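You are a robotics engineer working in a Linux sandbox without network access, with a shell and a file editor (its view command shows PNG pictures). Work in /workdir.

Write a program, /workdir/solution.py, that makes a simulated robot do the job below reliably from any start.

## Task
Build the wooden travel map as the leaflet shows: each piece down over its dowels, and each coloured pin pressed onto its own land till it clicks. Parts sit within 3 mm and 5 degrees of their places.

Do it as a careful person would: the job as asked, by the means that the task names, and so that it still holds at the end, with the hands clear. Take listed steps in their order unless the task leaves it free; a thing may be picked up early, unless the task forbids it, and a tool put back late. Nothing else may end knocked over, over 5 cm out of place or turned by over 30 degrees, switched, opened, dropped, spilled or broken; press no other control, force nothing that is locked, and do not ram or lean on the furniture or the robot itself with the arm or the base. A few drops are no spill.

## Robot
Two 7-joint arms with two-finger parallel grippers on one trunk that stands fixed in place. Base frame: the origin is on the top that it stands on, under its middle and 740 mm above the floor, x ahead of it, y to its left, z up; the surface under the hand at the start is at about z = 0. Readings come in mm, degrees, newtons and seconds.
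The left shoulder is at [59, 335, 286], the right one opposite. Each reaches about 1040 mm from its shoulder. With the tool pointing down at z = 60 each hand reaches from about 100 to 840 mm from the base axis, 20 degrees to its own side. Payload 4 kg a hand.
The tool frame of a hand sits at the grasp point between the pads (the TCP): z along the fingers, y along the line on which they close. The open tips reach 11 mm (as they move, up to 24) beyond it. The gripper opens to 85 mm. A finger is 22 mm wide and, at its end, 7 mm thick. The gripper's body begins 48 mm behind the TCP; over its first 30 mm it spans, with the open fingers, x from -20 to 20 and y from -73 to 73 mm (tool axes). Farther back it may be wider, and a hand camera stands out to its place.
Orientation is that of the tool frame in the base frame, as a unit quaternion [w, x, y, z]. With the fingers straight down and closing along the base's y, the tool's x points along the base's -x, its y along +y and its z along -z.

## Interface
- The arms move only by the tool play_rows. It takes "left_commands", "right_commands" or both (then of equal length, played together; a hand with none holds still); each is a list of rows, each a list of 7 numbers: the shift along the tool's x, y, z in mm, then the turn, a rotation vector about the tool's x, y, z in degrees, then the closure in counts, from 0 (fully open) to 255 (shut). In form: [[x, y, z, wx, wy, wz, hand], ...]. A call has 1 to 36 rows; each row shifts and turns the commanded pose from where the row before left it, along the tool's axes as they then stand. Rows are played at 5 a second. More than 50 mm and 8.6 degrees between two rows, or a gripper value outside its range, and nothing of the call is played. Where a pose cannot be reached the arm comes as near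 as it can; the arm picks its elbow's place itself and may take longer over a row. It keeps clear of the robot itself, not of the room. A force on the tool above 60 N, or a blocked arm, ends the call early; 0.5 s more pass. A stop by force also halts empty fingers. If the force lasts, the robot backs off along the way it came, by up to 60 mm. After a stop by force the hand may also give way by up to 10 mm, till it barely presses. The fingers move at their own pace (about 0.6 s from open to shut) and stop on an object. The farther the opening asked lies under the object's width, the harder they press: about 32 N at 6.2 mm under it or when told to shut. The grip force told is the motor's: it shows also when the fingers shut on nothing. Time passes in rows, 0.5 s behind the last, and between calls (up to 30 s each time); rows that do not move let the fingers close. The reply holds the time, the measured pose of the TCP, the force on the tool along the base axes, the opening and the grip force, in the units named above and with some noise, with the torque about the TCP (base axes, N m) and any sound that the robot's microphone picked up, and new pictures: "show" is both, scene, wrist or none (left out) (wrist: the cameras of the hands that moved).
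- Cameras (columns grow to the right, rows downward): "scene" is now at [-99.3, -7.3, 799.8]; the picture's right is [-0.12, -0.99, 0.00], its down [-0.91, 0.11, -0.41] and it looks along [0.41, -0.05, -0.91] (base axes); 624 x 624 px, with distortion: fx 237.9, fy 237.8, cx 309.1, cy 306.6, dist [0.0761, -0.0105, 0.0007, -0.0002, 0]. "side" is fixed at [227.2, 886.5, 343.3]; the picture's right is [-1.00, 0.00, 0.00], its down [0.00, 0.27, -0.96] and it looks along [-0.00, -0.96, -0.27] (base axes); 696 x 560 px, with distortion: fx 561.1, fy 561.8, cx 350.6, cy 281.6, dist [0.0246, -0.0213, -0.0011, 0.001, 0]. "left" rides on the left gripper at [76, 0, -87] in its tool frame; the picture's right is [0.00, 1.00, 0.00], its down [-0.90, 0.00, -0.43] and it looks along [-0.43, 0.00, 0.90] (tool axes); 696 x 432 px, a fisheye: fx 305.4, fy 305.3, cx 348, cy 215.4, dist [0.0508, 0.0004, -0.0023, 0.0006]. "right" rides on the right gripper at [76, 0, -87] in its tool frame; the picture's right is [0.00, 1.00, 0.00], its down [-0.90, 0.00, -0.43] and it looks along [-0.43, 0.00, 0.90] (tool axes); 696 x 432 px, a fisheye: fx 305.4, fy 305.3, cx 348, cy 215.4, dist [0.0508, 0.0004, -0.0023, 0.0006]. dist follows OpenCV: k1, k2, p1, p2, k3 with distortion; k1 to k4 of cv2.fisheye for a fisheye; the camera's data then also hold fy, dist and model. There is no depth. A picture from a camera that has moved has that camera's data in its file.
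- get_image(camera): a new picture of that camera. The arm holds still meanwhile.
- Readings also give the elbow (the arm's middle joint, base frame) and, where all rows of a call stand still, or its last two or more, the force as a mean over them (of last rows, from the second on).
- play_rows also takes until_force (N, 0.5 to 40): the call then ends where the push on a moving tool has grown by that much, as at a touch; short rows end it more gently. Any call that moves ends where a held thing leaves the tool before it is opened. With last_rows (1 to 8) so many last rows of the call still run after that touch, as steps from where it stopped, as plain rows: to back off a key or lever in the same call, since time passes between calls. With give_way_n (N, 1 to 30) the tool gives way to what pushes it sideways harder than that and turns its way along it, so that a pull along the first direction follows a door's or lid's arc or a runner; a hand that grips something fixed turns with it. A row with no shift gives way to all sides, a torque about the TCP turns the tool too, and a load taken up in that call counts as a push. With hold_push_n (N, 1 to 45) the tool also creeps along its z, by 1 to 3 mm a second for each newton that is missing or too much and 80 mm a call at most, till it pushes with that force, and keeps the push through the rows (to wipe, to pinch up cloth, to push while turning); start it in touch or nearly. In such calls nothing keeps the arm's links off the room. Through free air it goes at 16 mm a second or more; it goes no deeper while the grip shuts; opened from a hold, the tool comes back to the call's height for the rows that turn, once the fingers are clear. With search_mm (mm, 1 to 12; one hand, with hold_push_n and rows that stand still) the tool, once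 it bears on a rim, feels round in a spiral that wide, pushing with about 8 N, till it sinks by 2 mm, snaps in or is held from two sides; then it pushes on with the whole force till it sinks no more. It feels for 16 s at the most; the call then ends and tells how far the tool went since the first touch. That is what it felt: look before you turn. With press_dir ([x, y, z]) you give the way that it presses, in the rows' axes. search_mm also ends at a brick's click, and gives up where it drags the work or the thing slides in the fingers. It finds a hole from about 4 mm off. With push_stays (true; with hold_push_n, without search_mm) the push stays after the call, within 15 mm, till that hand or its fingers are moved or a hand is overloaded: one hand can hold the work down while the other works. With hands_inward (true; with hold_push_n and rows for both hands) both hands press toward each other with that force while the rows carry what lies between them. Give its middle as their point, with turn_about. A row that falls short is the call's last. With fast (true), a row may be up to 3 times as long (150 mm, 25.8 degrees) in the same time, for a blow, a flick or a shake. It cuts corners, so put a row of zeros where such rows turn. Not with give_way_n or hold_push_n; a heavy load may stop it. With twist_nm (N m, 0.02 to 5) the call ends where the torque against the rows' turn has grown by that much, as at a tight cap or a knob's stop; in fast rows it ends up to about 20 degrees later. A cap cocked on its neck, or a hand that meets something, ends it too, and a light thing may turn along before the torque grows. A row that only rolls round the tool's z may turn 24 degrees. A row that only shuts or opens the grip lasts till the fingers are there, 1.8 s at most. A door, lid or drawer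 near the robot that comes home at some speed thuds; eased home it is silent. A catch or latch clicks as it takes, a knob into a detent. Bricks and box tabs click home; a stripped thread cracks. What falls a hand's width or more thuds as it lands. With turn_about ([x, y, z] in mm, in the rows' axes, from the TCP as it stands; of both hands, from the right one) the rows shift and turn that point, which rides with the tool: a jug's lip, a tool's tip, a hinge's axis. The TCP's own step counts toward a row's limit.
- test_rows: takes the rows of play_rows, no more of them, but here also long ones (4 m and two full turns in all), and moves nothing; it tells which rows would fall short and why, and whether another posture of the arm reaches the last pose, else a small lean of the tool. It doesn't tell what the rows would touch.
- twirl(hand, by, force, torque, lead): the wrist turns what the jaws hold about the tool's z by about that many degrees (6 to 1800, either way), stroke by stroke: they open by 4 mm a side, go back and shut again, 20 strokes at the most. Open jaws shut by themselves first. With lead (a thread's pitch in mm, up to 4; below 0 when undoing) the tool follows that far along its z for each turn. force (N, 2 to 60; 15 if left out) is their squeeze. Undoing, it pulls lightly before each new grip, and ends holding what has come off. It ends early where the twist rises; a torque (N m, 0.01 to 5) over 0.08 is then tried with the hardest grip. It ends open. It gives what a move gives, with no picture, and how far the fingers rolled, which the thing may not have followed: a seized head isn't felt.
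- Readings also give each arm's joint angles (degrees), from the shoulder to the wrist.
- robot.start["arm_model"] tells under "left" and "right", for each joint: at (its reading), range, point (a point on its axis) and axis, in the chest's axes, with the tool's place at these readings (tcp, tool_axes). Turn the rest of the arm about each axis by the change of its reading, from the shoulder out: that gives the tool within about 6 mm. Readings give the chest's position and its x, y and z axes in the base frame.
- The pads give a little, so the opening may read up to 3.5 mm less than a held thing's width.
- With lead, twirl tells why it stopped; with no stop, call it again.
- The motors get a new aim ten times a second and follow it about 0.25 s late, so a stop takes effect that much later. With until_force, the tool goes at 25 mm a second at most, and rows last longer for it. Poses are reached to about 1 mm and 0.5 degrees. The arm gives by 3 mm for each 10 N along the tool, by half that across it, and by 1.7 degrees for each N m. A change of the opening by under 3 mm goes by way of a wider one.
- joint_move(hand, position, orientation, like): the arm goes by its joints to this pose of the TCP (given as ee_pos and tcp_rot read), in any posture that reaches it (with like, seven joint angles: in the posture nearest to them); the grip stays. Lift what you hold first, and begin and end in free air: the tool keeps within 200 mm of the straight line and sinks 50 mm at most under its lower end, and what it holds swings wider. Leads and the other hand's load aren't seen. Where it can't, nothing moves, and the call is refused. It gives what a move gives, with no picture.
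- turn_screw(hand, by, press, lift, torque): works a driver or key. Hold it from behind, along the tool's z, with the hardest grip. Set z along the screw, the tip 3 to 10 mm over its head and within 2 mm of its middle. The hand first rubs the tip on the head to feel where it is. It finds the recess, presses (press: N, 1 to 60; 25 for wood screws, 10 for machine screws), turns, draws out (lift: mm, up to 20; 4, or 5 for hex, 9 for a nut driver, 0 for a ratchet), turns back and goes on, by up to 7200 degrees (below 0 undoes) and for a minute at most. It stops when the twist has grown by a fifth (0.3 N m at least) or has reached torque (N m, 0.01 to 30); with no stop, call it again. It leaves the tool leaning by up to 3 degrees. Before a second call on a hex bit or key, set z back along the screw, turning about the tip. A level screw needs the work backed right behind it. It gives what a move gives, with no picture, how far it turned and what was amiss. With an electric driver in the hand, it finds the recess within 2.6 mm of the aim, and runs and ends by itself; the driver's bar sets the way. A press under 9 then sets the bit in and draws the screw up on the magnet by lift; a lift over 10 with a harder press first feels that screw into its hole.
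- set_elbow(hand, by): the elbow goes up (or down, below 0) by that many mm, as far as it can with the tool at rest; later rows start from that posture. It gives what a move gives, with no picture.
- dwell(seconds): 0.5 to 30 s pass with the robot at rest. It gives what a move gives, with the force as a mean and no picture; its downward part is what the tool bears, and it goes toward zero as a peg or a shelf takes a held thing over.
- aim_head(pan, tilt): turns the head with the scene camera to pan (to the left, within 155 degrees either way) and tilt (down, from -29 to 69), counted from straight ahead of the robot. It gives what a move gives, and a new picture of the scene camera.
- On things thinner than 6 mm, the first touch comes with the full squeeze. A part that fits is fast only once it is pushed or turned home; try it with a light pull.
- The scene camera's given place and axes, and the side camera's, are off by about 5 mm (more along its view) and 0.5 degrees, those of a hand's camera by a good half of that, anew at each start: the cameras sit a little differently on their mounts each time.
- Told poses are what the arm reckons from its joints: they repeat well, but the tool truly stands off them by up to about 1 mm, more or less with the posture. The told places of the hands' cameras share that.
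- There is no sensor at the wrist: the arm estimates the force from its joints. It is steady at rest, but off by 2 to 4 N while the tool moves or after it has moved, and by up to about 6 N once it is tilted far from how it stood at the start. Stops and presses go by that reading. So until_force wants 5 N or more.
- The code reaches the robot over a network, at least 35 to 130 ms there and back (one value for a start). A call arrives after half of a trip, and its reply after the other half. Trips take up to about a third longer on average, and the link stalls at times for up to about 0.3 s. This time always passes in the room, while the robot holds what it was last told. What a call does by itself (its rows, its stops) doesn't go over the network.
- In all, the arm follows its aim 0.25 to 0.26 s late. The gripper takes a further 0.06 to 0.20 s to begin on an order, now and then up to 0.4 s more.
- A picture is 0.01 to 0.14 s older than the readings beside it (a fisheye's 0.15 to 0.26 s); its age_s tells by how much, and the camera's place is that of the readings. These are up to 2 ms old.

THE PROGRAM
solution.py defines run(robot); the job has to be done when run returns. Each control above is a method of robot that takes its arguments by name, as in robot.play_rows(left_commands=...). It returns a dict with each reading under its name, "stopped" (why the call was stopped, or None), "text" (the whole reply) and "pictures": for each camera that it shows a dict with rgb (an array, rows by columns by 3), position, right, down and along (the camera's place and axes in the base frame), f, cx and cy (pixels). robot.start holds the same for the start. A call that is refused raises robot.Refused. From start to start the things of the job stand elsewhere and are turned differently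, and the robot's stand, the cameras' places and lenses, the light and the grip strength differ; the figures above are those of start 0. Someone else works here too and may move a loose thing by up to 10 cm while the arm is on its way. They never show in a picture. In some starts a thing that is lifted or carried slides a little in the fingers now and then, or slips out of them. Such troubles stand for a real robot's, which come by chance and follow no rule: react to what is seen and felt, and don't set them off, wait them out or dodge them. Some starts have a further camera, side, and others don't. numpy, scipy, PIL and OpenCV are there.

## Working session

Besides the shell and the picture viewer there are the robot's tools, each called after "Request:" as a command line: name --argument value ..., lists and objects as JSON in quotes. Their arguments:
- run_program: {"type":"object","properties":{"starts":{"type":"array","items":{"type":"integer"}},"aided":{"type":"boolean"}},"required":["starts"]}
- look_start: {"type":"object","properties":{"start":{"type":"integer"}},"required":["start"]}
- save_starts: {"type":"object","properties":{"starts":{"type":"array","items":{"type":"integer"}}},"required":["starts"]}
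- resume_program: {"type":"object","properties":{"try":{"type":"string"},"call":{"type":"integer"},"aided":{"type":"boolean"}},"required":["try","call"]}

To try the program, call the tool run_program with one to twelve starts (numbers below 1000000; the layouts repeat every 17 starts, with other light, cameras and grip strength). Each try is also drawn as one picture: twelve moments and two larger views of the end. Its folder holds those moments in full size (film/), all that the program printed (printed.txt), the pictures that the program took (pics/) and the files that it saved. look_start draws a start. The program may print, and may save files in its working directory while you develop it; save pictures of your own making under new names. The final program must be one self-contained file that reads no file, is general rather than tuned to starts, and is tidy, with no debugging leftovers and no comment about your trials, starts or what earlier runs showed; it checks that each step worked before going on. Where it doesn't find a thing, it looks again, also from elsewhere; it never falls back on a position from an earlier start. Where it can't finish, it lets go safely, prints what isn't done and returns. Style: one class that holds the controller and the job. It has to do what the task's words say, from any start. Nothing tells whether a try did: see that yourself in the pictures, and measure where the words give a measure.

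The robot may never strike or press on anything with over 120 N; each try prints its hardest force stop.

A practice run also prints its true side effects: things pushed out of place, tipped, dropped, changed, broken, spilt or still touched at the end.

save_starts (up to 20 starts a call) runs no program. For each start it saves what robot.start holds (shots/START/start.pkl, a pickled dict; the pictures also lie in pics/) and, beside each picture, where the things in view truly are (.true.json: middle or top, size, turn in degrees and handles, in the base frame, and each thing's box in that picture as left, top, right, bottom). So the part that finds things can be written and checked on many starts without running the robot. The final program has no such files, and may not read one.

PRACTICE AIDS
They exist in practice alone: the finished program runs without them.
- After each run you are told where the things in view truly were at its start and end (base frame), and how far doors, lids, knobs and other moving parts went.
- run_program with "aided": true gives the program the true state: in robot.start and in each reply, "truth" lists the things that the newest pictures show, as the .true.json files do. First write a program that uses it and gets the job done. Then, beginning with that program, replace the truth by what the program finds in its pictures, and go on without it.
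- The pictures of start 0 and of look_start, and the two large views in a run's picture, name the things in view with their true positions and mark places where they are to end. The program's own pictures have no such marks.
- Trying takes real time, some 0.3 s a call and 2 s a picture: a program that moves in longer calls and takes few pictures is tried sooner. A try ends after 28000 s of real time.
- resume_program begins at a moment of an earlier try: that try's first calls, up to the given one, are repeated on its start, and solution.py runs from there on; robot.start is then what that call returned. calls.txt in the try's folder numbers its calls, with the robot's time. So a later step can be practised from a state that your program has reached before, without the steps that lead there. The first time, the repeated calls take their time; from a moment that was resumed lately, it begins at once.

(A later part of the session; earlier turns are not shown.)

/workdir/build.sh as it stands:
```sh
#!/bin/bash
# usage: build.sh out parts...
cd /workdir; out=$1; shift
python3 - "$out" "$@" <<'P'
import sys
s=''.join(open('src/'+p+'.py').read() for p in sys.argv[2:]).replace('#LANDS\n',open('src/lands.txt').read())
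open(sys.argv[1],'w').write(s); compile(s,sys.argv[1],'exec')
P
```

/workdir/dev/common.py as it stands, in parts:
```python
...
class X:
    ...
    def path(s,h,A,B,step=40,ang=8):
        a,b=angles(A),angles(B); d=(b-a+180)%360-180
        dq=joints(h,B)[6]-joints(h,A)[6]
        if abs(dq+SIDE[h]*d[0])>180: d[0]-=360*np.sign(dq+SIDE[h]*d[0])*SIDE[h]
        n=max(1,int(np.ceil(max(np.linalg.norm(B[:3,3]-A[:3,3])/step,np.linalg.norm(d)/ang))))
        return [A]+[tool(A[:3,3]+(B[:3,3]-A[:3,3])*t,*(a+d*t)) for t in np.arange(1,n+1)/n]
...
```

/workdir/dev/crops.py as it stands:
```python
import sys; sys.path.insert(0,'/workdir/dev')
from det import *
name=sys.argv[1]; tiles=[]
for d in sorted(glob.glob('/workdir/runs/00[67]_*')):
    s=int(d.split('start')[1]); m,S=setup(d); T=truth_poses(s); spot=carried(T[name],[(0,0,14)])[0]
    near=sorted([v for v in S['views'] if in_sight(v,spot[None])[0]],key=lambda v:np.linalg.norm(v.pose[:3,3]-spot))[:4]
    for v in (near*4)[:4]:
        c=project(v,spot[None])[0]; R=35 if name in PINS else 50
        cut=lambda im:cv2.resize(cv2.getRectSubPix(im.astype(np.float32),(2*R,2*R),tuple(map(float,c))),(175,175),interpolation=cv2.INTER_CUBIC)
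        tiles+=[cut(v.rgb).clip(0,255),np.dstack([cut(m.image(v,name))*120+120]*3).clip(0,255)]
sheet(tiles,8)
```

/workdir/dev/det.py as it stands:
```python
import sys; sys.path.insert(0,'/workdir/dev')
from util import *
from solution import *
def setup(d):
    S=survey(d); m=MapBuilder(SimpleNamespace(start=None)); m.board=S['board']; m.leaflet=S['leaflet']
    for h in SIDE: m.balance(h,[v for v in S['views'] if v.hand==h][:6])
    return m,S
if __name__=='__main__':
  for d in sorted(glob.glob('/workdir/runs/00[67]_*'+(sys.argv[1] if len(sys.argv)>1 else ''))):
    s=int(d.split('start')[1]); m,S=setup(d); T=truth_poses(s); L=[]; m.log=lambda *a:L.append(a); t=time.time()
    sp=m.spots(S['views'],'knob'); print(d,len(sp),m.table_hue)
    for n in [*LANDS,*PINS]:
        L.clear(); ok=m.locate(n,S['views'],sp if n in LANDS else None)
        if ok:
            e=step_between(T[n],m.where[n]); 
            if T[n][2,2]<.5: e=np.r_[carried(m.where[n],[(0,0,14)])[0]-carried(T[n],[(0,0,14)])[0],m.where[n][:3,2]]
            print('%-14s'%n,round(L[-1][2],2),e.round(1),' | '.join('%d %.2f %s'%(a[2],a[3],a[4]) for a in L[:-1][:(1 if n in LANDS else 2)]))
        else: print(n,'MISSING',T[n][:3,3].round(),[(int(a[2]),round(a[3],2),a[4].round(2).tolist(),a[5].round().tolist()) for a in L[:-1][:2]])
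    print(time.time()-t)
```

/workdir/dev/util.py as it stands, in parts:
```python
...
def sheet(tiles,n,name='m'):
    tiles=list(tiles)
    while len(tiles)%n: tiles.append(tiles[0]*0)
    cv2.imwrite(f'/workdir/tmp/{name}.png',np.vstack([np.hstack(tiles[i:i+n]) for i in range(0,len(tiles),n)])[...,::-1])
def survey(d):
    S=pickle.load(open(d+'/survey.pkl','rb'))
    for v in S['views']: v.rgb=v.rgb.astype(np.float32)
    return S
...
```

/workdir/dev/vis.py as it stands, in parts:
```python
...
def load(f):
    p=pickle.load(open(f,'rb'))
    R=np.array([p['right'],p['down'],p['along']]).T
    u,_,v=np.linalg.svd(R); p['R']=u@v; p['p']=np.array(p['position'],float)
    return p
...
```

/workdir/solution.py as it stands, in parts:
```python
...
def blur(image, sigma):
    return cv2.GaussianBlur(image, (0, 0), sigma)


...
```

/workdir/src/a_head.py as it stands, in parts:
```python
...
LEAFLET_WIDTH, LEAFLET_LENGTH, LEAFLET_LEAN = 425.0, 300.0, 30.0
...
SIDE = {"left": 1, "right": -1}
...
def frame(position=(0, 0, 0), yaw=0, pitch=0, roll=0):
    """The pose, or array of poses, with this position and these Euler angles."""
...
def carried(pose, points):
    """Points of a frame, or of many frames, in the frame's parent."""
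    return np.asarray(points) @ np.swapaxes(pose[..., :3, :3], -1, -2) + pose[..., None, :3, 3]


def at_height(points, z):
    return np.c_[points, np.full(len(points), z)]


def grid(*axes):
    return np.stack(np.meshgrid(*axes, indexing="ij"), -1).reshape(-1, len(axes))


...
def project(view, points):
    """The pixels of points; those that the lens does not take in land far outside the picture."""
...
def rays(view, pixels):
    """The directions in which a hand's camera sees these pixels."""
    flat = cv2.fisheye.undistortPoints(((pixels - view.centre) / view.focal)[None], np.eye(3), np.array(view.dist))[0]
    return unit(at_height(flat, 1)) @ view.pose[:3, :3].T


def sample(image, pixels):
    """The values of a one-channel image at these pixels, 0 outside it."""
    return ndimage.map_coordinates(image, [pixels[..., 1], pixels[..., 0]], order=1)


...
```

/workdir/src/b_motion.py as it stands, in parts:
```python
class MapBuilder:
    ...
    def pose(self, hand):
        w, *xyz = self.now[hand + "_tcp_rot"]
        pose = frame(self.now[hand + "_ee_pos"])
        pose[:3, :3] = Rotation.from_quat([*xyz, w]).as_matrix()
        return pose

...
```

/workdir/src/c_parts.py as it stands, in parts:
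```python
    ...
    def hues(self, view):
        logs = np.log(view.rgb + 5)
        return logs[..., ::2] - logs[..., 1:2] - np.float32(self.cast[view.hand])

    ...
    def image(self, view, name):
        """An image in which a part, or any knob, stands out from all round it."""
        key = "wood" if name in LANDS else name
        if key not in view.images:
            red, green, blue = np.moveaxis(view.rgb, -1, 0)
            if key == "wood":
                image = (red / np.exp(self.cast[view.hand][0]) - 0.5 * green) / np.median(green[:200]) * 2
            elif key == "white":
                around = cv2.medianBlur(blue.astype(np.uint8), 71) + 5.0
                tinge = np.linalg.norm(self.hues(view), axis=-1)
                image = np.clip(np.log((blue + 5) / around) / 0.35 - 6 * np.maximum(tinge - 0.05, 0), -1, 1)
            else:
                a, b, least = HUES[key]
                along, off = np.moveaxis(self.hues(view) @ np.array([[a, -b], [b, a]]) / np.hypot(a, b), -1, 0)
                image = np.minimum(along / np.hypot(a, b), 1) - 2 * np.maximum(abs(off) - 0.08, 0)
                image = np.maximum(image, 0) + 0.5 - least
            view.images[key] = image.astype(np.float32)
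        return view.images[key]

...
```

View /workdir/tmp/m.png

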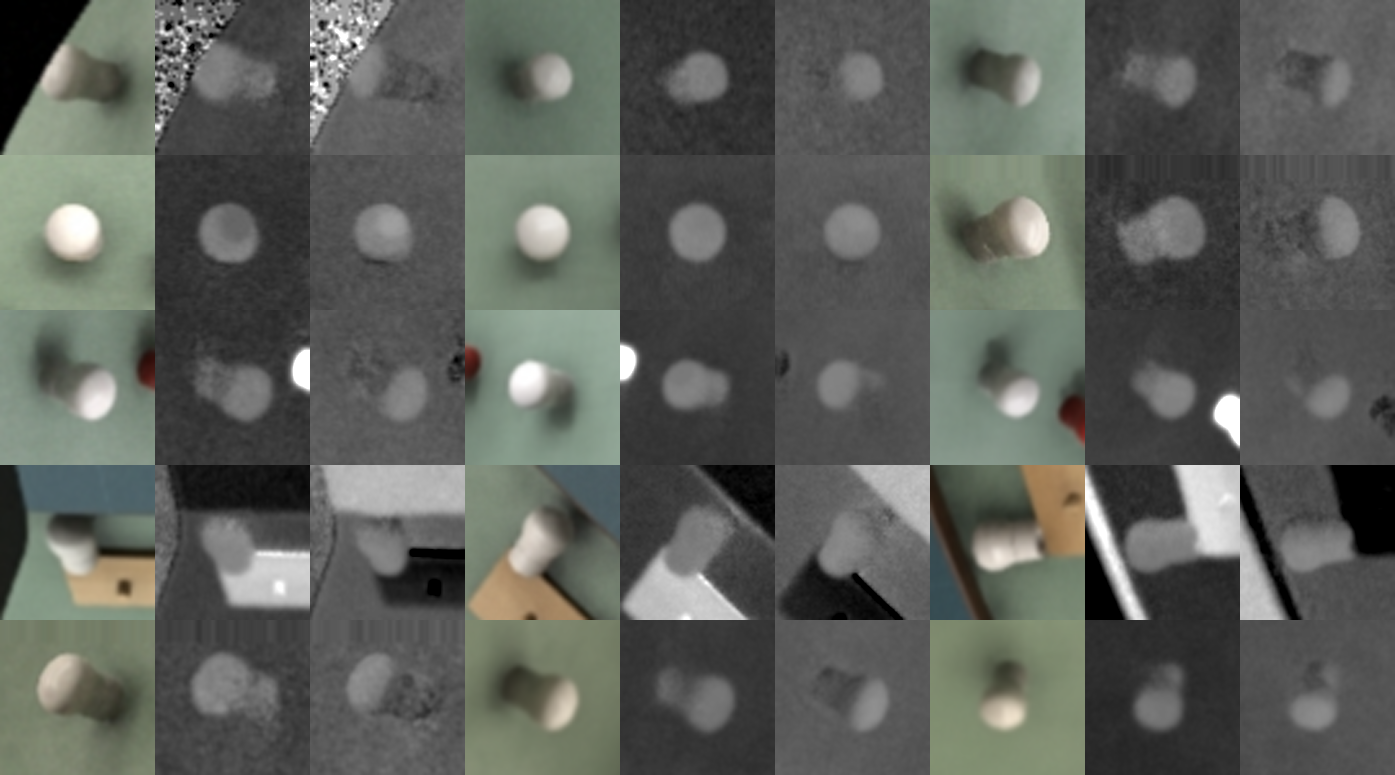

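```bash
cd /workdir && python3 - <<'E'
s=open('src/c_parts.py').read()
a=s.index('                around = cv2.medianBlur'); b=s.index('            else:\n                a, b, least')
s=s[:a]+'''                off = np.maximum(abs(blur(self.hues(view), 0.5) + (0.005, 0.03)) - (0.025, 0.08), 0).sum(-1)
                image = np.clip(1 - off / 0.11, 0, np.clip(5 * green / np.median(green[:200]) - 1, 0, 1))
                image = cv2.morphologyEx(image, cv2.MORPH_OPEN, np.ones((3, 3)))
'''+s[b:]
open('src/c_parts.py','w').write(s)
E
./build.sh solution.py a_head b_motion c_parts t_survey; python3 dev/crops.py white 2>/dev/null; cp tmp/m.png tmp/w.png; python3 dev/crops.py "compass rose" 2>/dev/null
```

```text
(no output)
```

View /workdir/tmp/w.png

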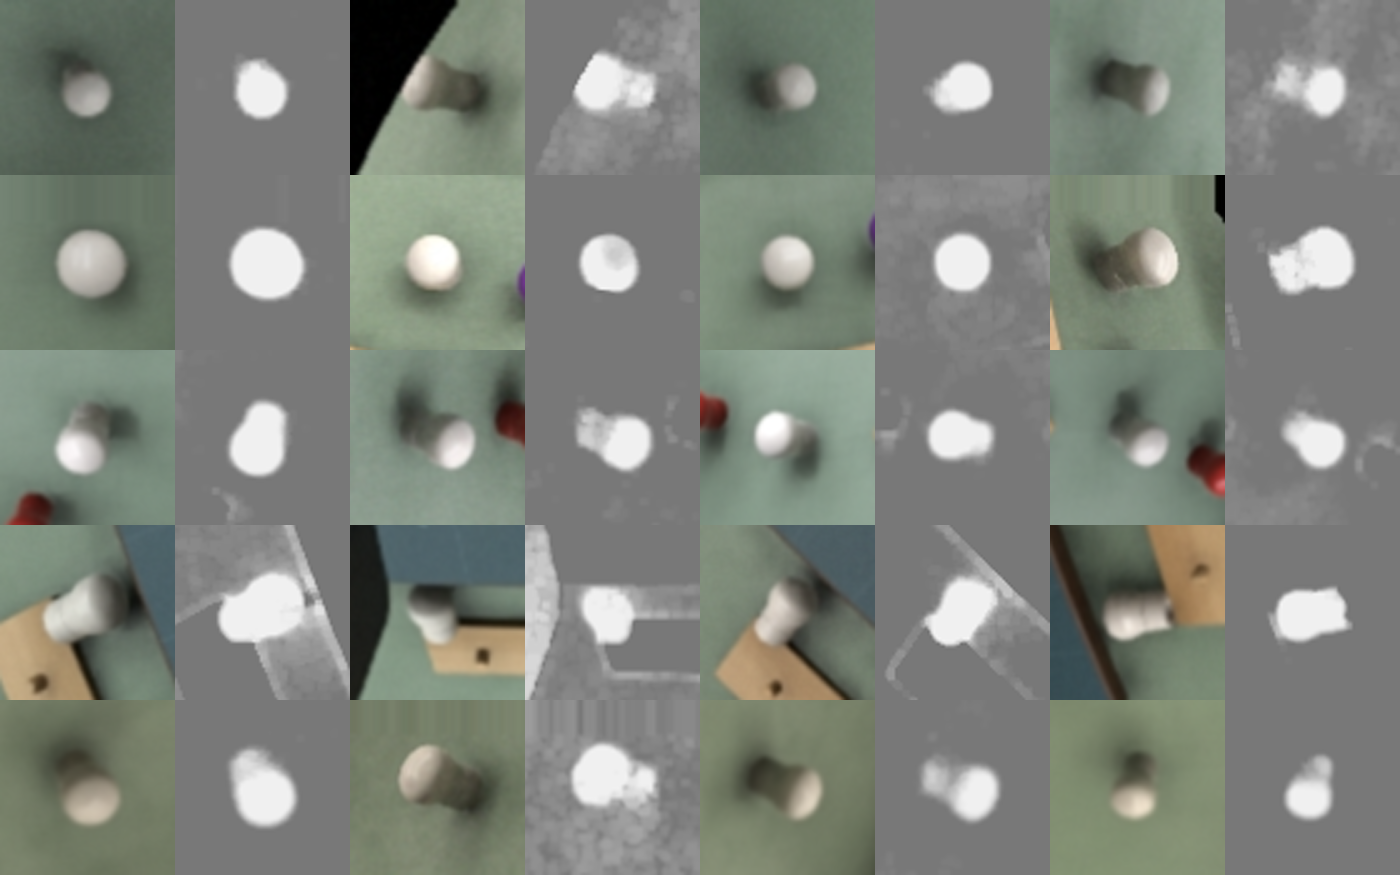

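View /workdir/tmp/m.png

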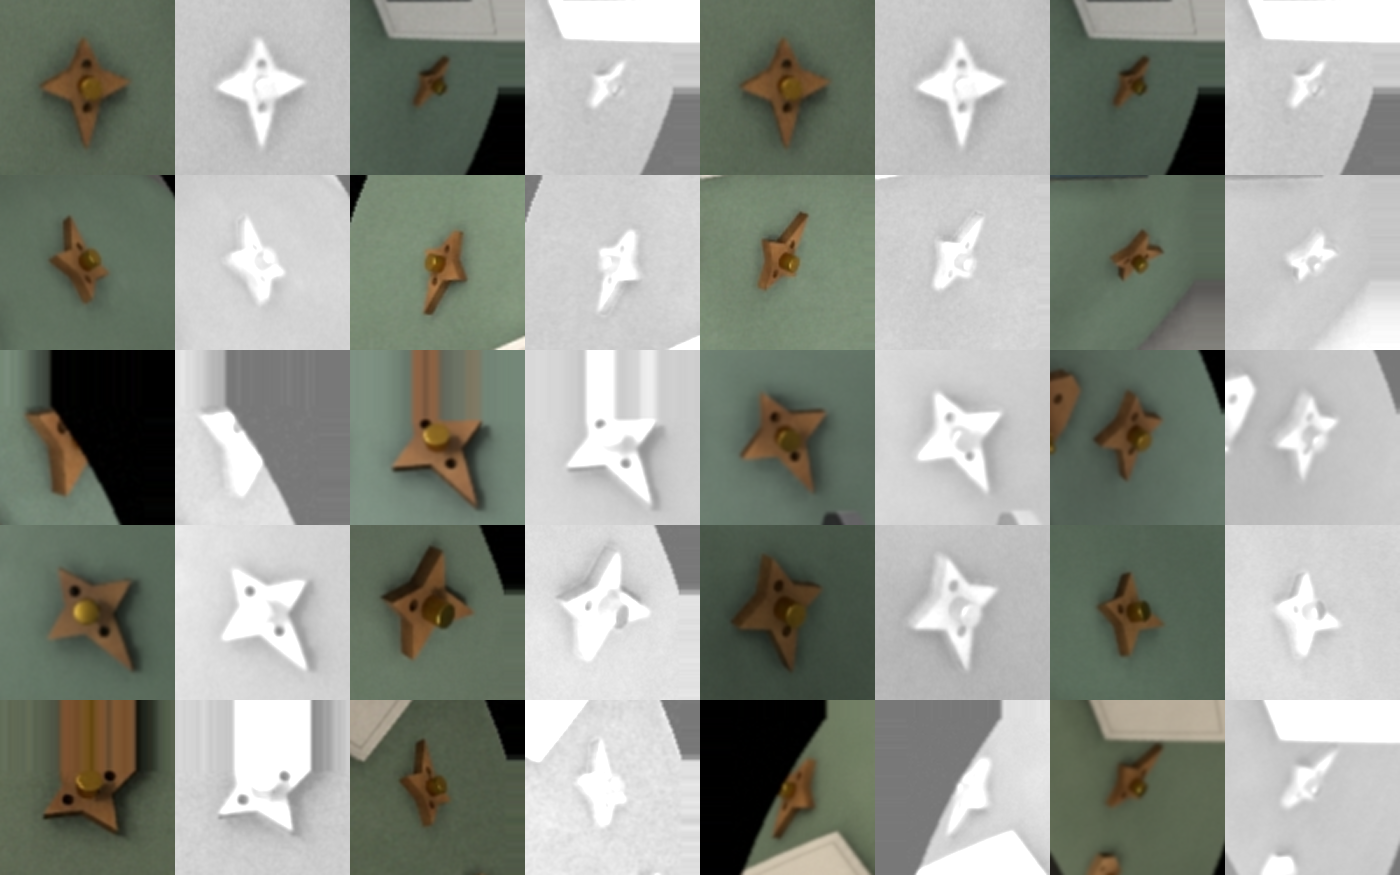

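```bash
cd /workdir && df -h . | tail -1; du -sh runs/007_start23; ls runs/007_start23 runs/007_start23/pics | head -24 | tr '\n' ' '; sed -n 1,8p runs/007_start23/calls.txt | cut -c1-150; python3 - <<'E'
import sys; sys.path.insert(0,'/workdir/dev')
from det import *
for d in sorted(glob.glob('/workdir/runs/00[67]_*')):
    S=survey(d)
    for h in SIDE:
        vs=[v for v in S['views'] if v.hand==h]; mx=np.max([v.rgb.mean(-1) for v in vs],0); v=vs[0]
        r,c=np.nonzero(mx<25); dirs=rays(v,np.c_[c,r].astype(float))@v.pose[:3,:3]
        ang=np.arccos(dirs[:,2]); up=r<200
        print(d[-7:],h,v.focal,np.percentile(ang[up],[0,1]).round(3),end='; ')
    print()
import glob
for f in sorted(glob.glob('runs/005_start0/p*.pkl')):
    p=pickle.load(open(f,'rb')); r=p['reading']
    print(f,[ (k,r[k]) for k in r if k not in ('text','pictures') and not k.startswith(('left','right','chest'))][:6] if 'p3' in f or 'p4' in f else '', [l for l in r.get('text','').split('\n') if 'heard' in l])
print(json.load(open('shots/3/pics/000_scene.true.json'))[:3] if isinstance(json.load(open('shots/3/pics/000_scene.true.json')),list) else str(json.load(open('shots/3/pics/000_scene.true.json')))[:900])
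E
```

```text
/dev/vda        252G  1.9G   80G   3% /
37M	runs/007_start23
runs/007_start23: calls.txt film film.png log.txt pics printed.txt said.txt solution.py survey.pkl  runs/007_start23/pics: 000_left.json 000_left.png 000_right.json 000_right.png 000_scene.json 000_scene.png 000_side.json 000_side.png 005_scene.json 005_scene.png 007_left.json 007_left.png 1 5.5 s joint_move
2 11.1 s joint_move
3 12.3 s aim_head
4 12.9 s test_rows
5 17.1 s play_rows
6 17.3 s test_rows
7 20.3 s play_rows
8 20.6 s test_rows
start12 left (305.4, 305.3) [1.12 1.12]; start12 right (305.4, 305.3) [1.12 1.12]; 
start23 left (305.4, 305.3) [1.12 1.12]; start23 right (305.4, 305.3) [1.12 1.12]; 
start26 left (305.4, 305.3) [1.12 1.12]; start26 right (305.4, 305.3) [1.12 1.12]; 
start27 left (305.4, 305.3) [1.12 1.12]; start27 right (305.4, 305.3) [1.12 1.12]; 
start28 left (305.4, 305.3) [1.12 1.12]; start28 right (305.4, 305.3) [1.12 1.12]; 
runs/005_start0/p0.pkl  []
runs/005_start0/p1.pkl  []
runs/005_start0/p2.pkl  []
runs/005_start0/p3.pkl [('stopped', None), ('time', 53.9), ('head pan, tilt', [-6.9, 65.8])] []
runs/005_start0/p4_20_0.pkl [('stopped', None), ('time', 58.6), ('head pan, tilt', [-6.9, 65.8])] []
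runs/005_start0/p4_30_0.pkl [('stopped', None), ('time', 55.1), ('head pan, tilt', [-6.9, 65.8])] []
runs/005_start0/p5.pkl  []
runs/005_start0/p6.pkl  []
runs/005_start0/p7.pkl  []
{'time_s': 0.0, 'things': [{'name': 'map board', 'centre': [419.0, -26.0, 12.0], 'size': [400.0, 240.0, 23.0], 'yaw': -89.0, 'tilt': 0, 'foot_top_z': [0.0, 23.0], 'box': [249, 275, 363, 338]}, {'name': 'north america piece', 'centre': [207.0, -363.0, 15.0], 'size': [124.0, 87.0, 29.0], 'yaw': 2.0, 'tilt': 0, 'foot_top_z': [0.0, 29.0], 'box': [392, 335, 418, 372]}, {'name': 'south america piece', 'centre': [438.0, -326.0, 15.0], 'size': [53.0, 98.0, 29.0], 'yaw': -132.0, 'tilt': 0, 'foot_top_z': [0.0, 29.0], 'box': [370, 285, 389, 304]}, {'name': 'greenland piece', 'centre': [303.0, -520.0, 15.0], 'size': [67.0, 42.0, 29.0], 'yaw': 20.0, 'tilt': 0, 'foot_top_z': [0.0, 29.0], 'box': [433, 317, 448, 334]}, {'name': 'europe piece', 'centre': [144.0, 26.0, 15.0], 'size': [71.0, 50.0, 29.0], 'yaw': -54.0, 'tilt': 0, 'foot_top_z': [0.0, 29.0], 'box': [286, 366, 303, 392]}, {'name': 'africa piec
```

```bash
cd /workdir && python3 - <<'E'
import sys; sys.path.insert(0,'/workdir/dev')
from det import *
tiles=[]
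for d in sorted(glob.glob('/workdir/runs/00[67]_*'))[:4]:
    S=survey(d); sh=S['leaflet']@frame(roll=90-LEAFLET_LEAN)
    g=grid(np.arange(300,0,-.65),np.arange(-220,220,.65))[:,::-1]; P=carried(sh,at_height(g,0)); n=len(np.arange(300,0,-.65))
    v=max(S['views']+[S['scene']],key=lambda v:(project(v,P[::97]).clip(0,(695,431))==project(v,P[::97])).all(1).mean()**3/np.linalg.norm(v.pose[:3,3]-P.mean(0)))
    tiles.append(np.stack([sample(c,project(v,P)) for c in np.moveaxis(v.rgb.astype(np.float32),-1,0)],-1).reshape(n,-1,3).clip(0,255).astype(np.uint8))
sheet(tiles,2)
E
```

```text
(no output)
```

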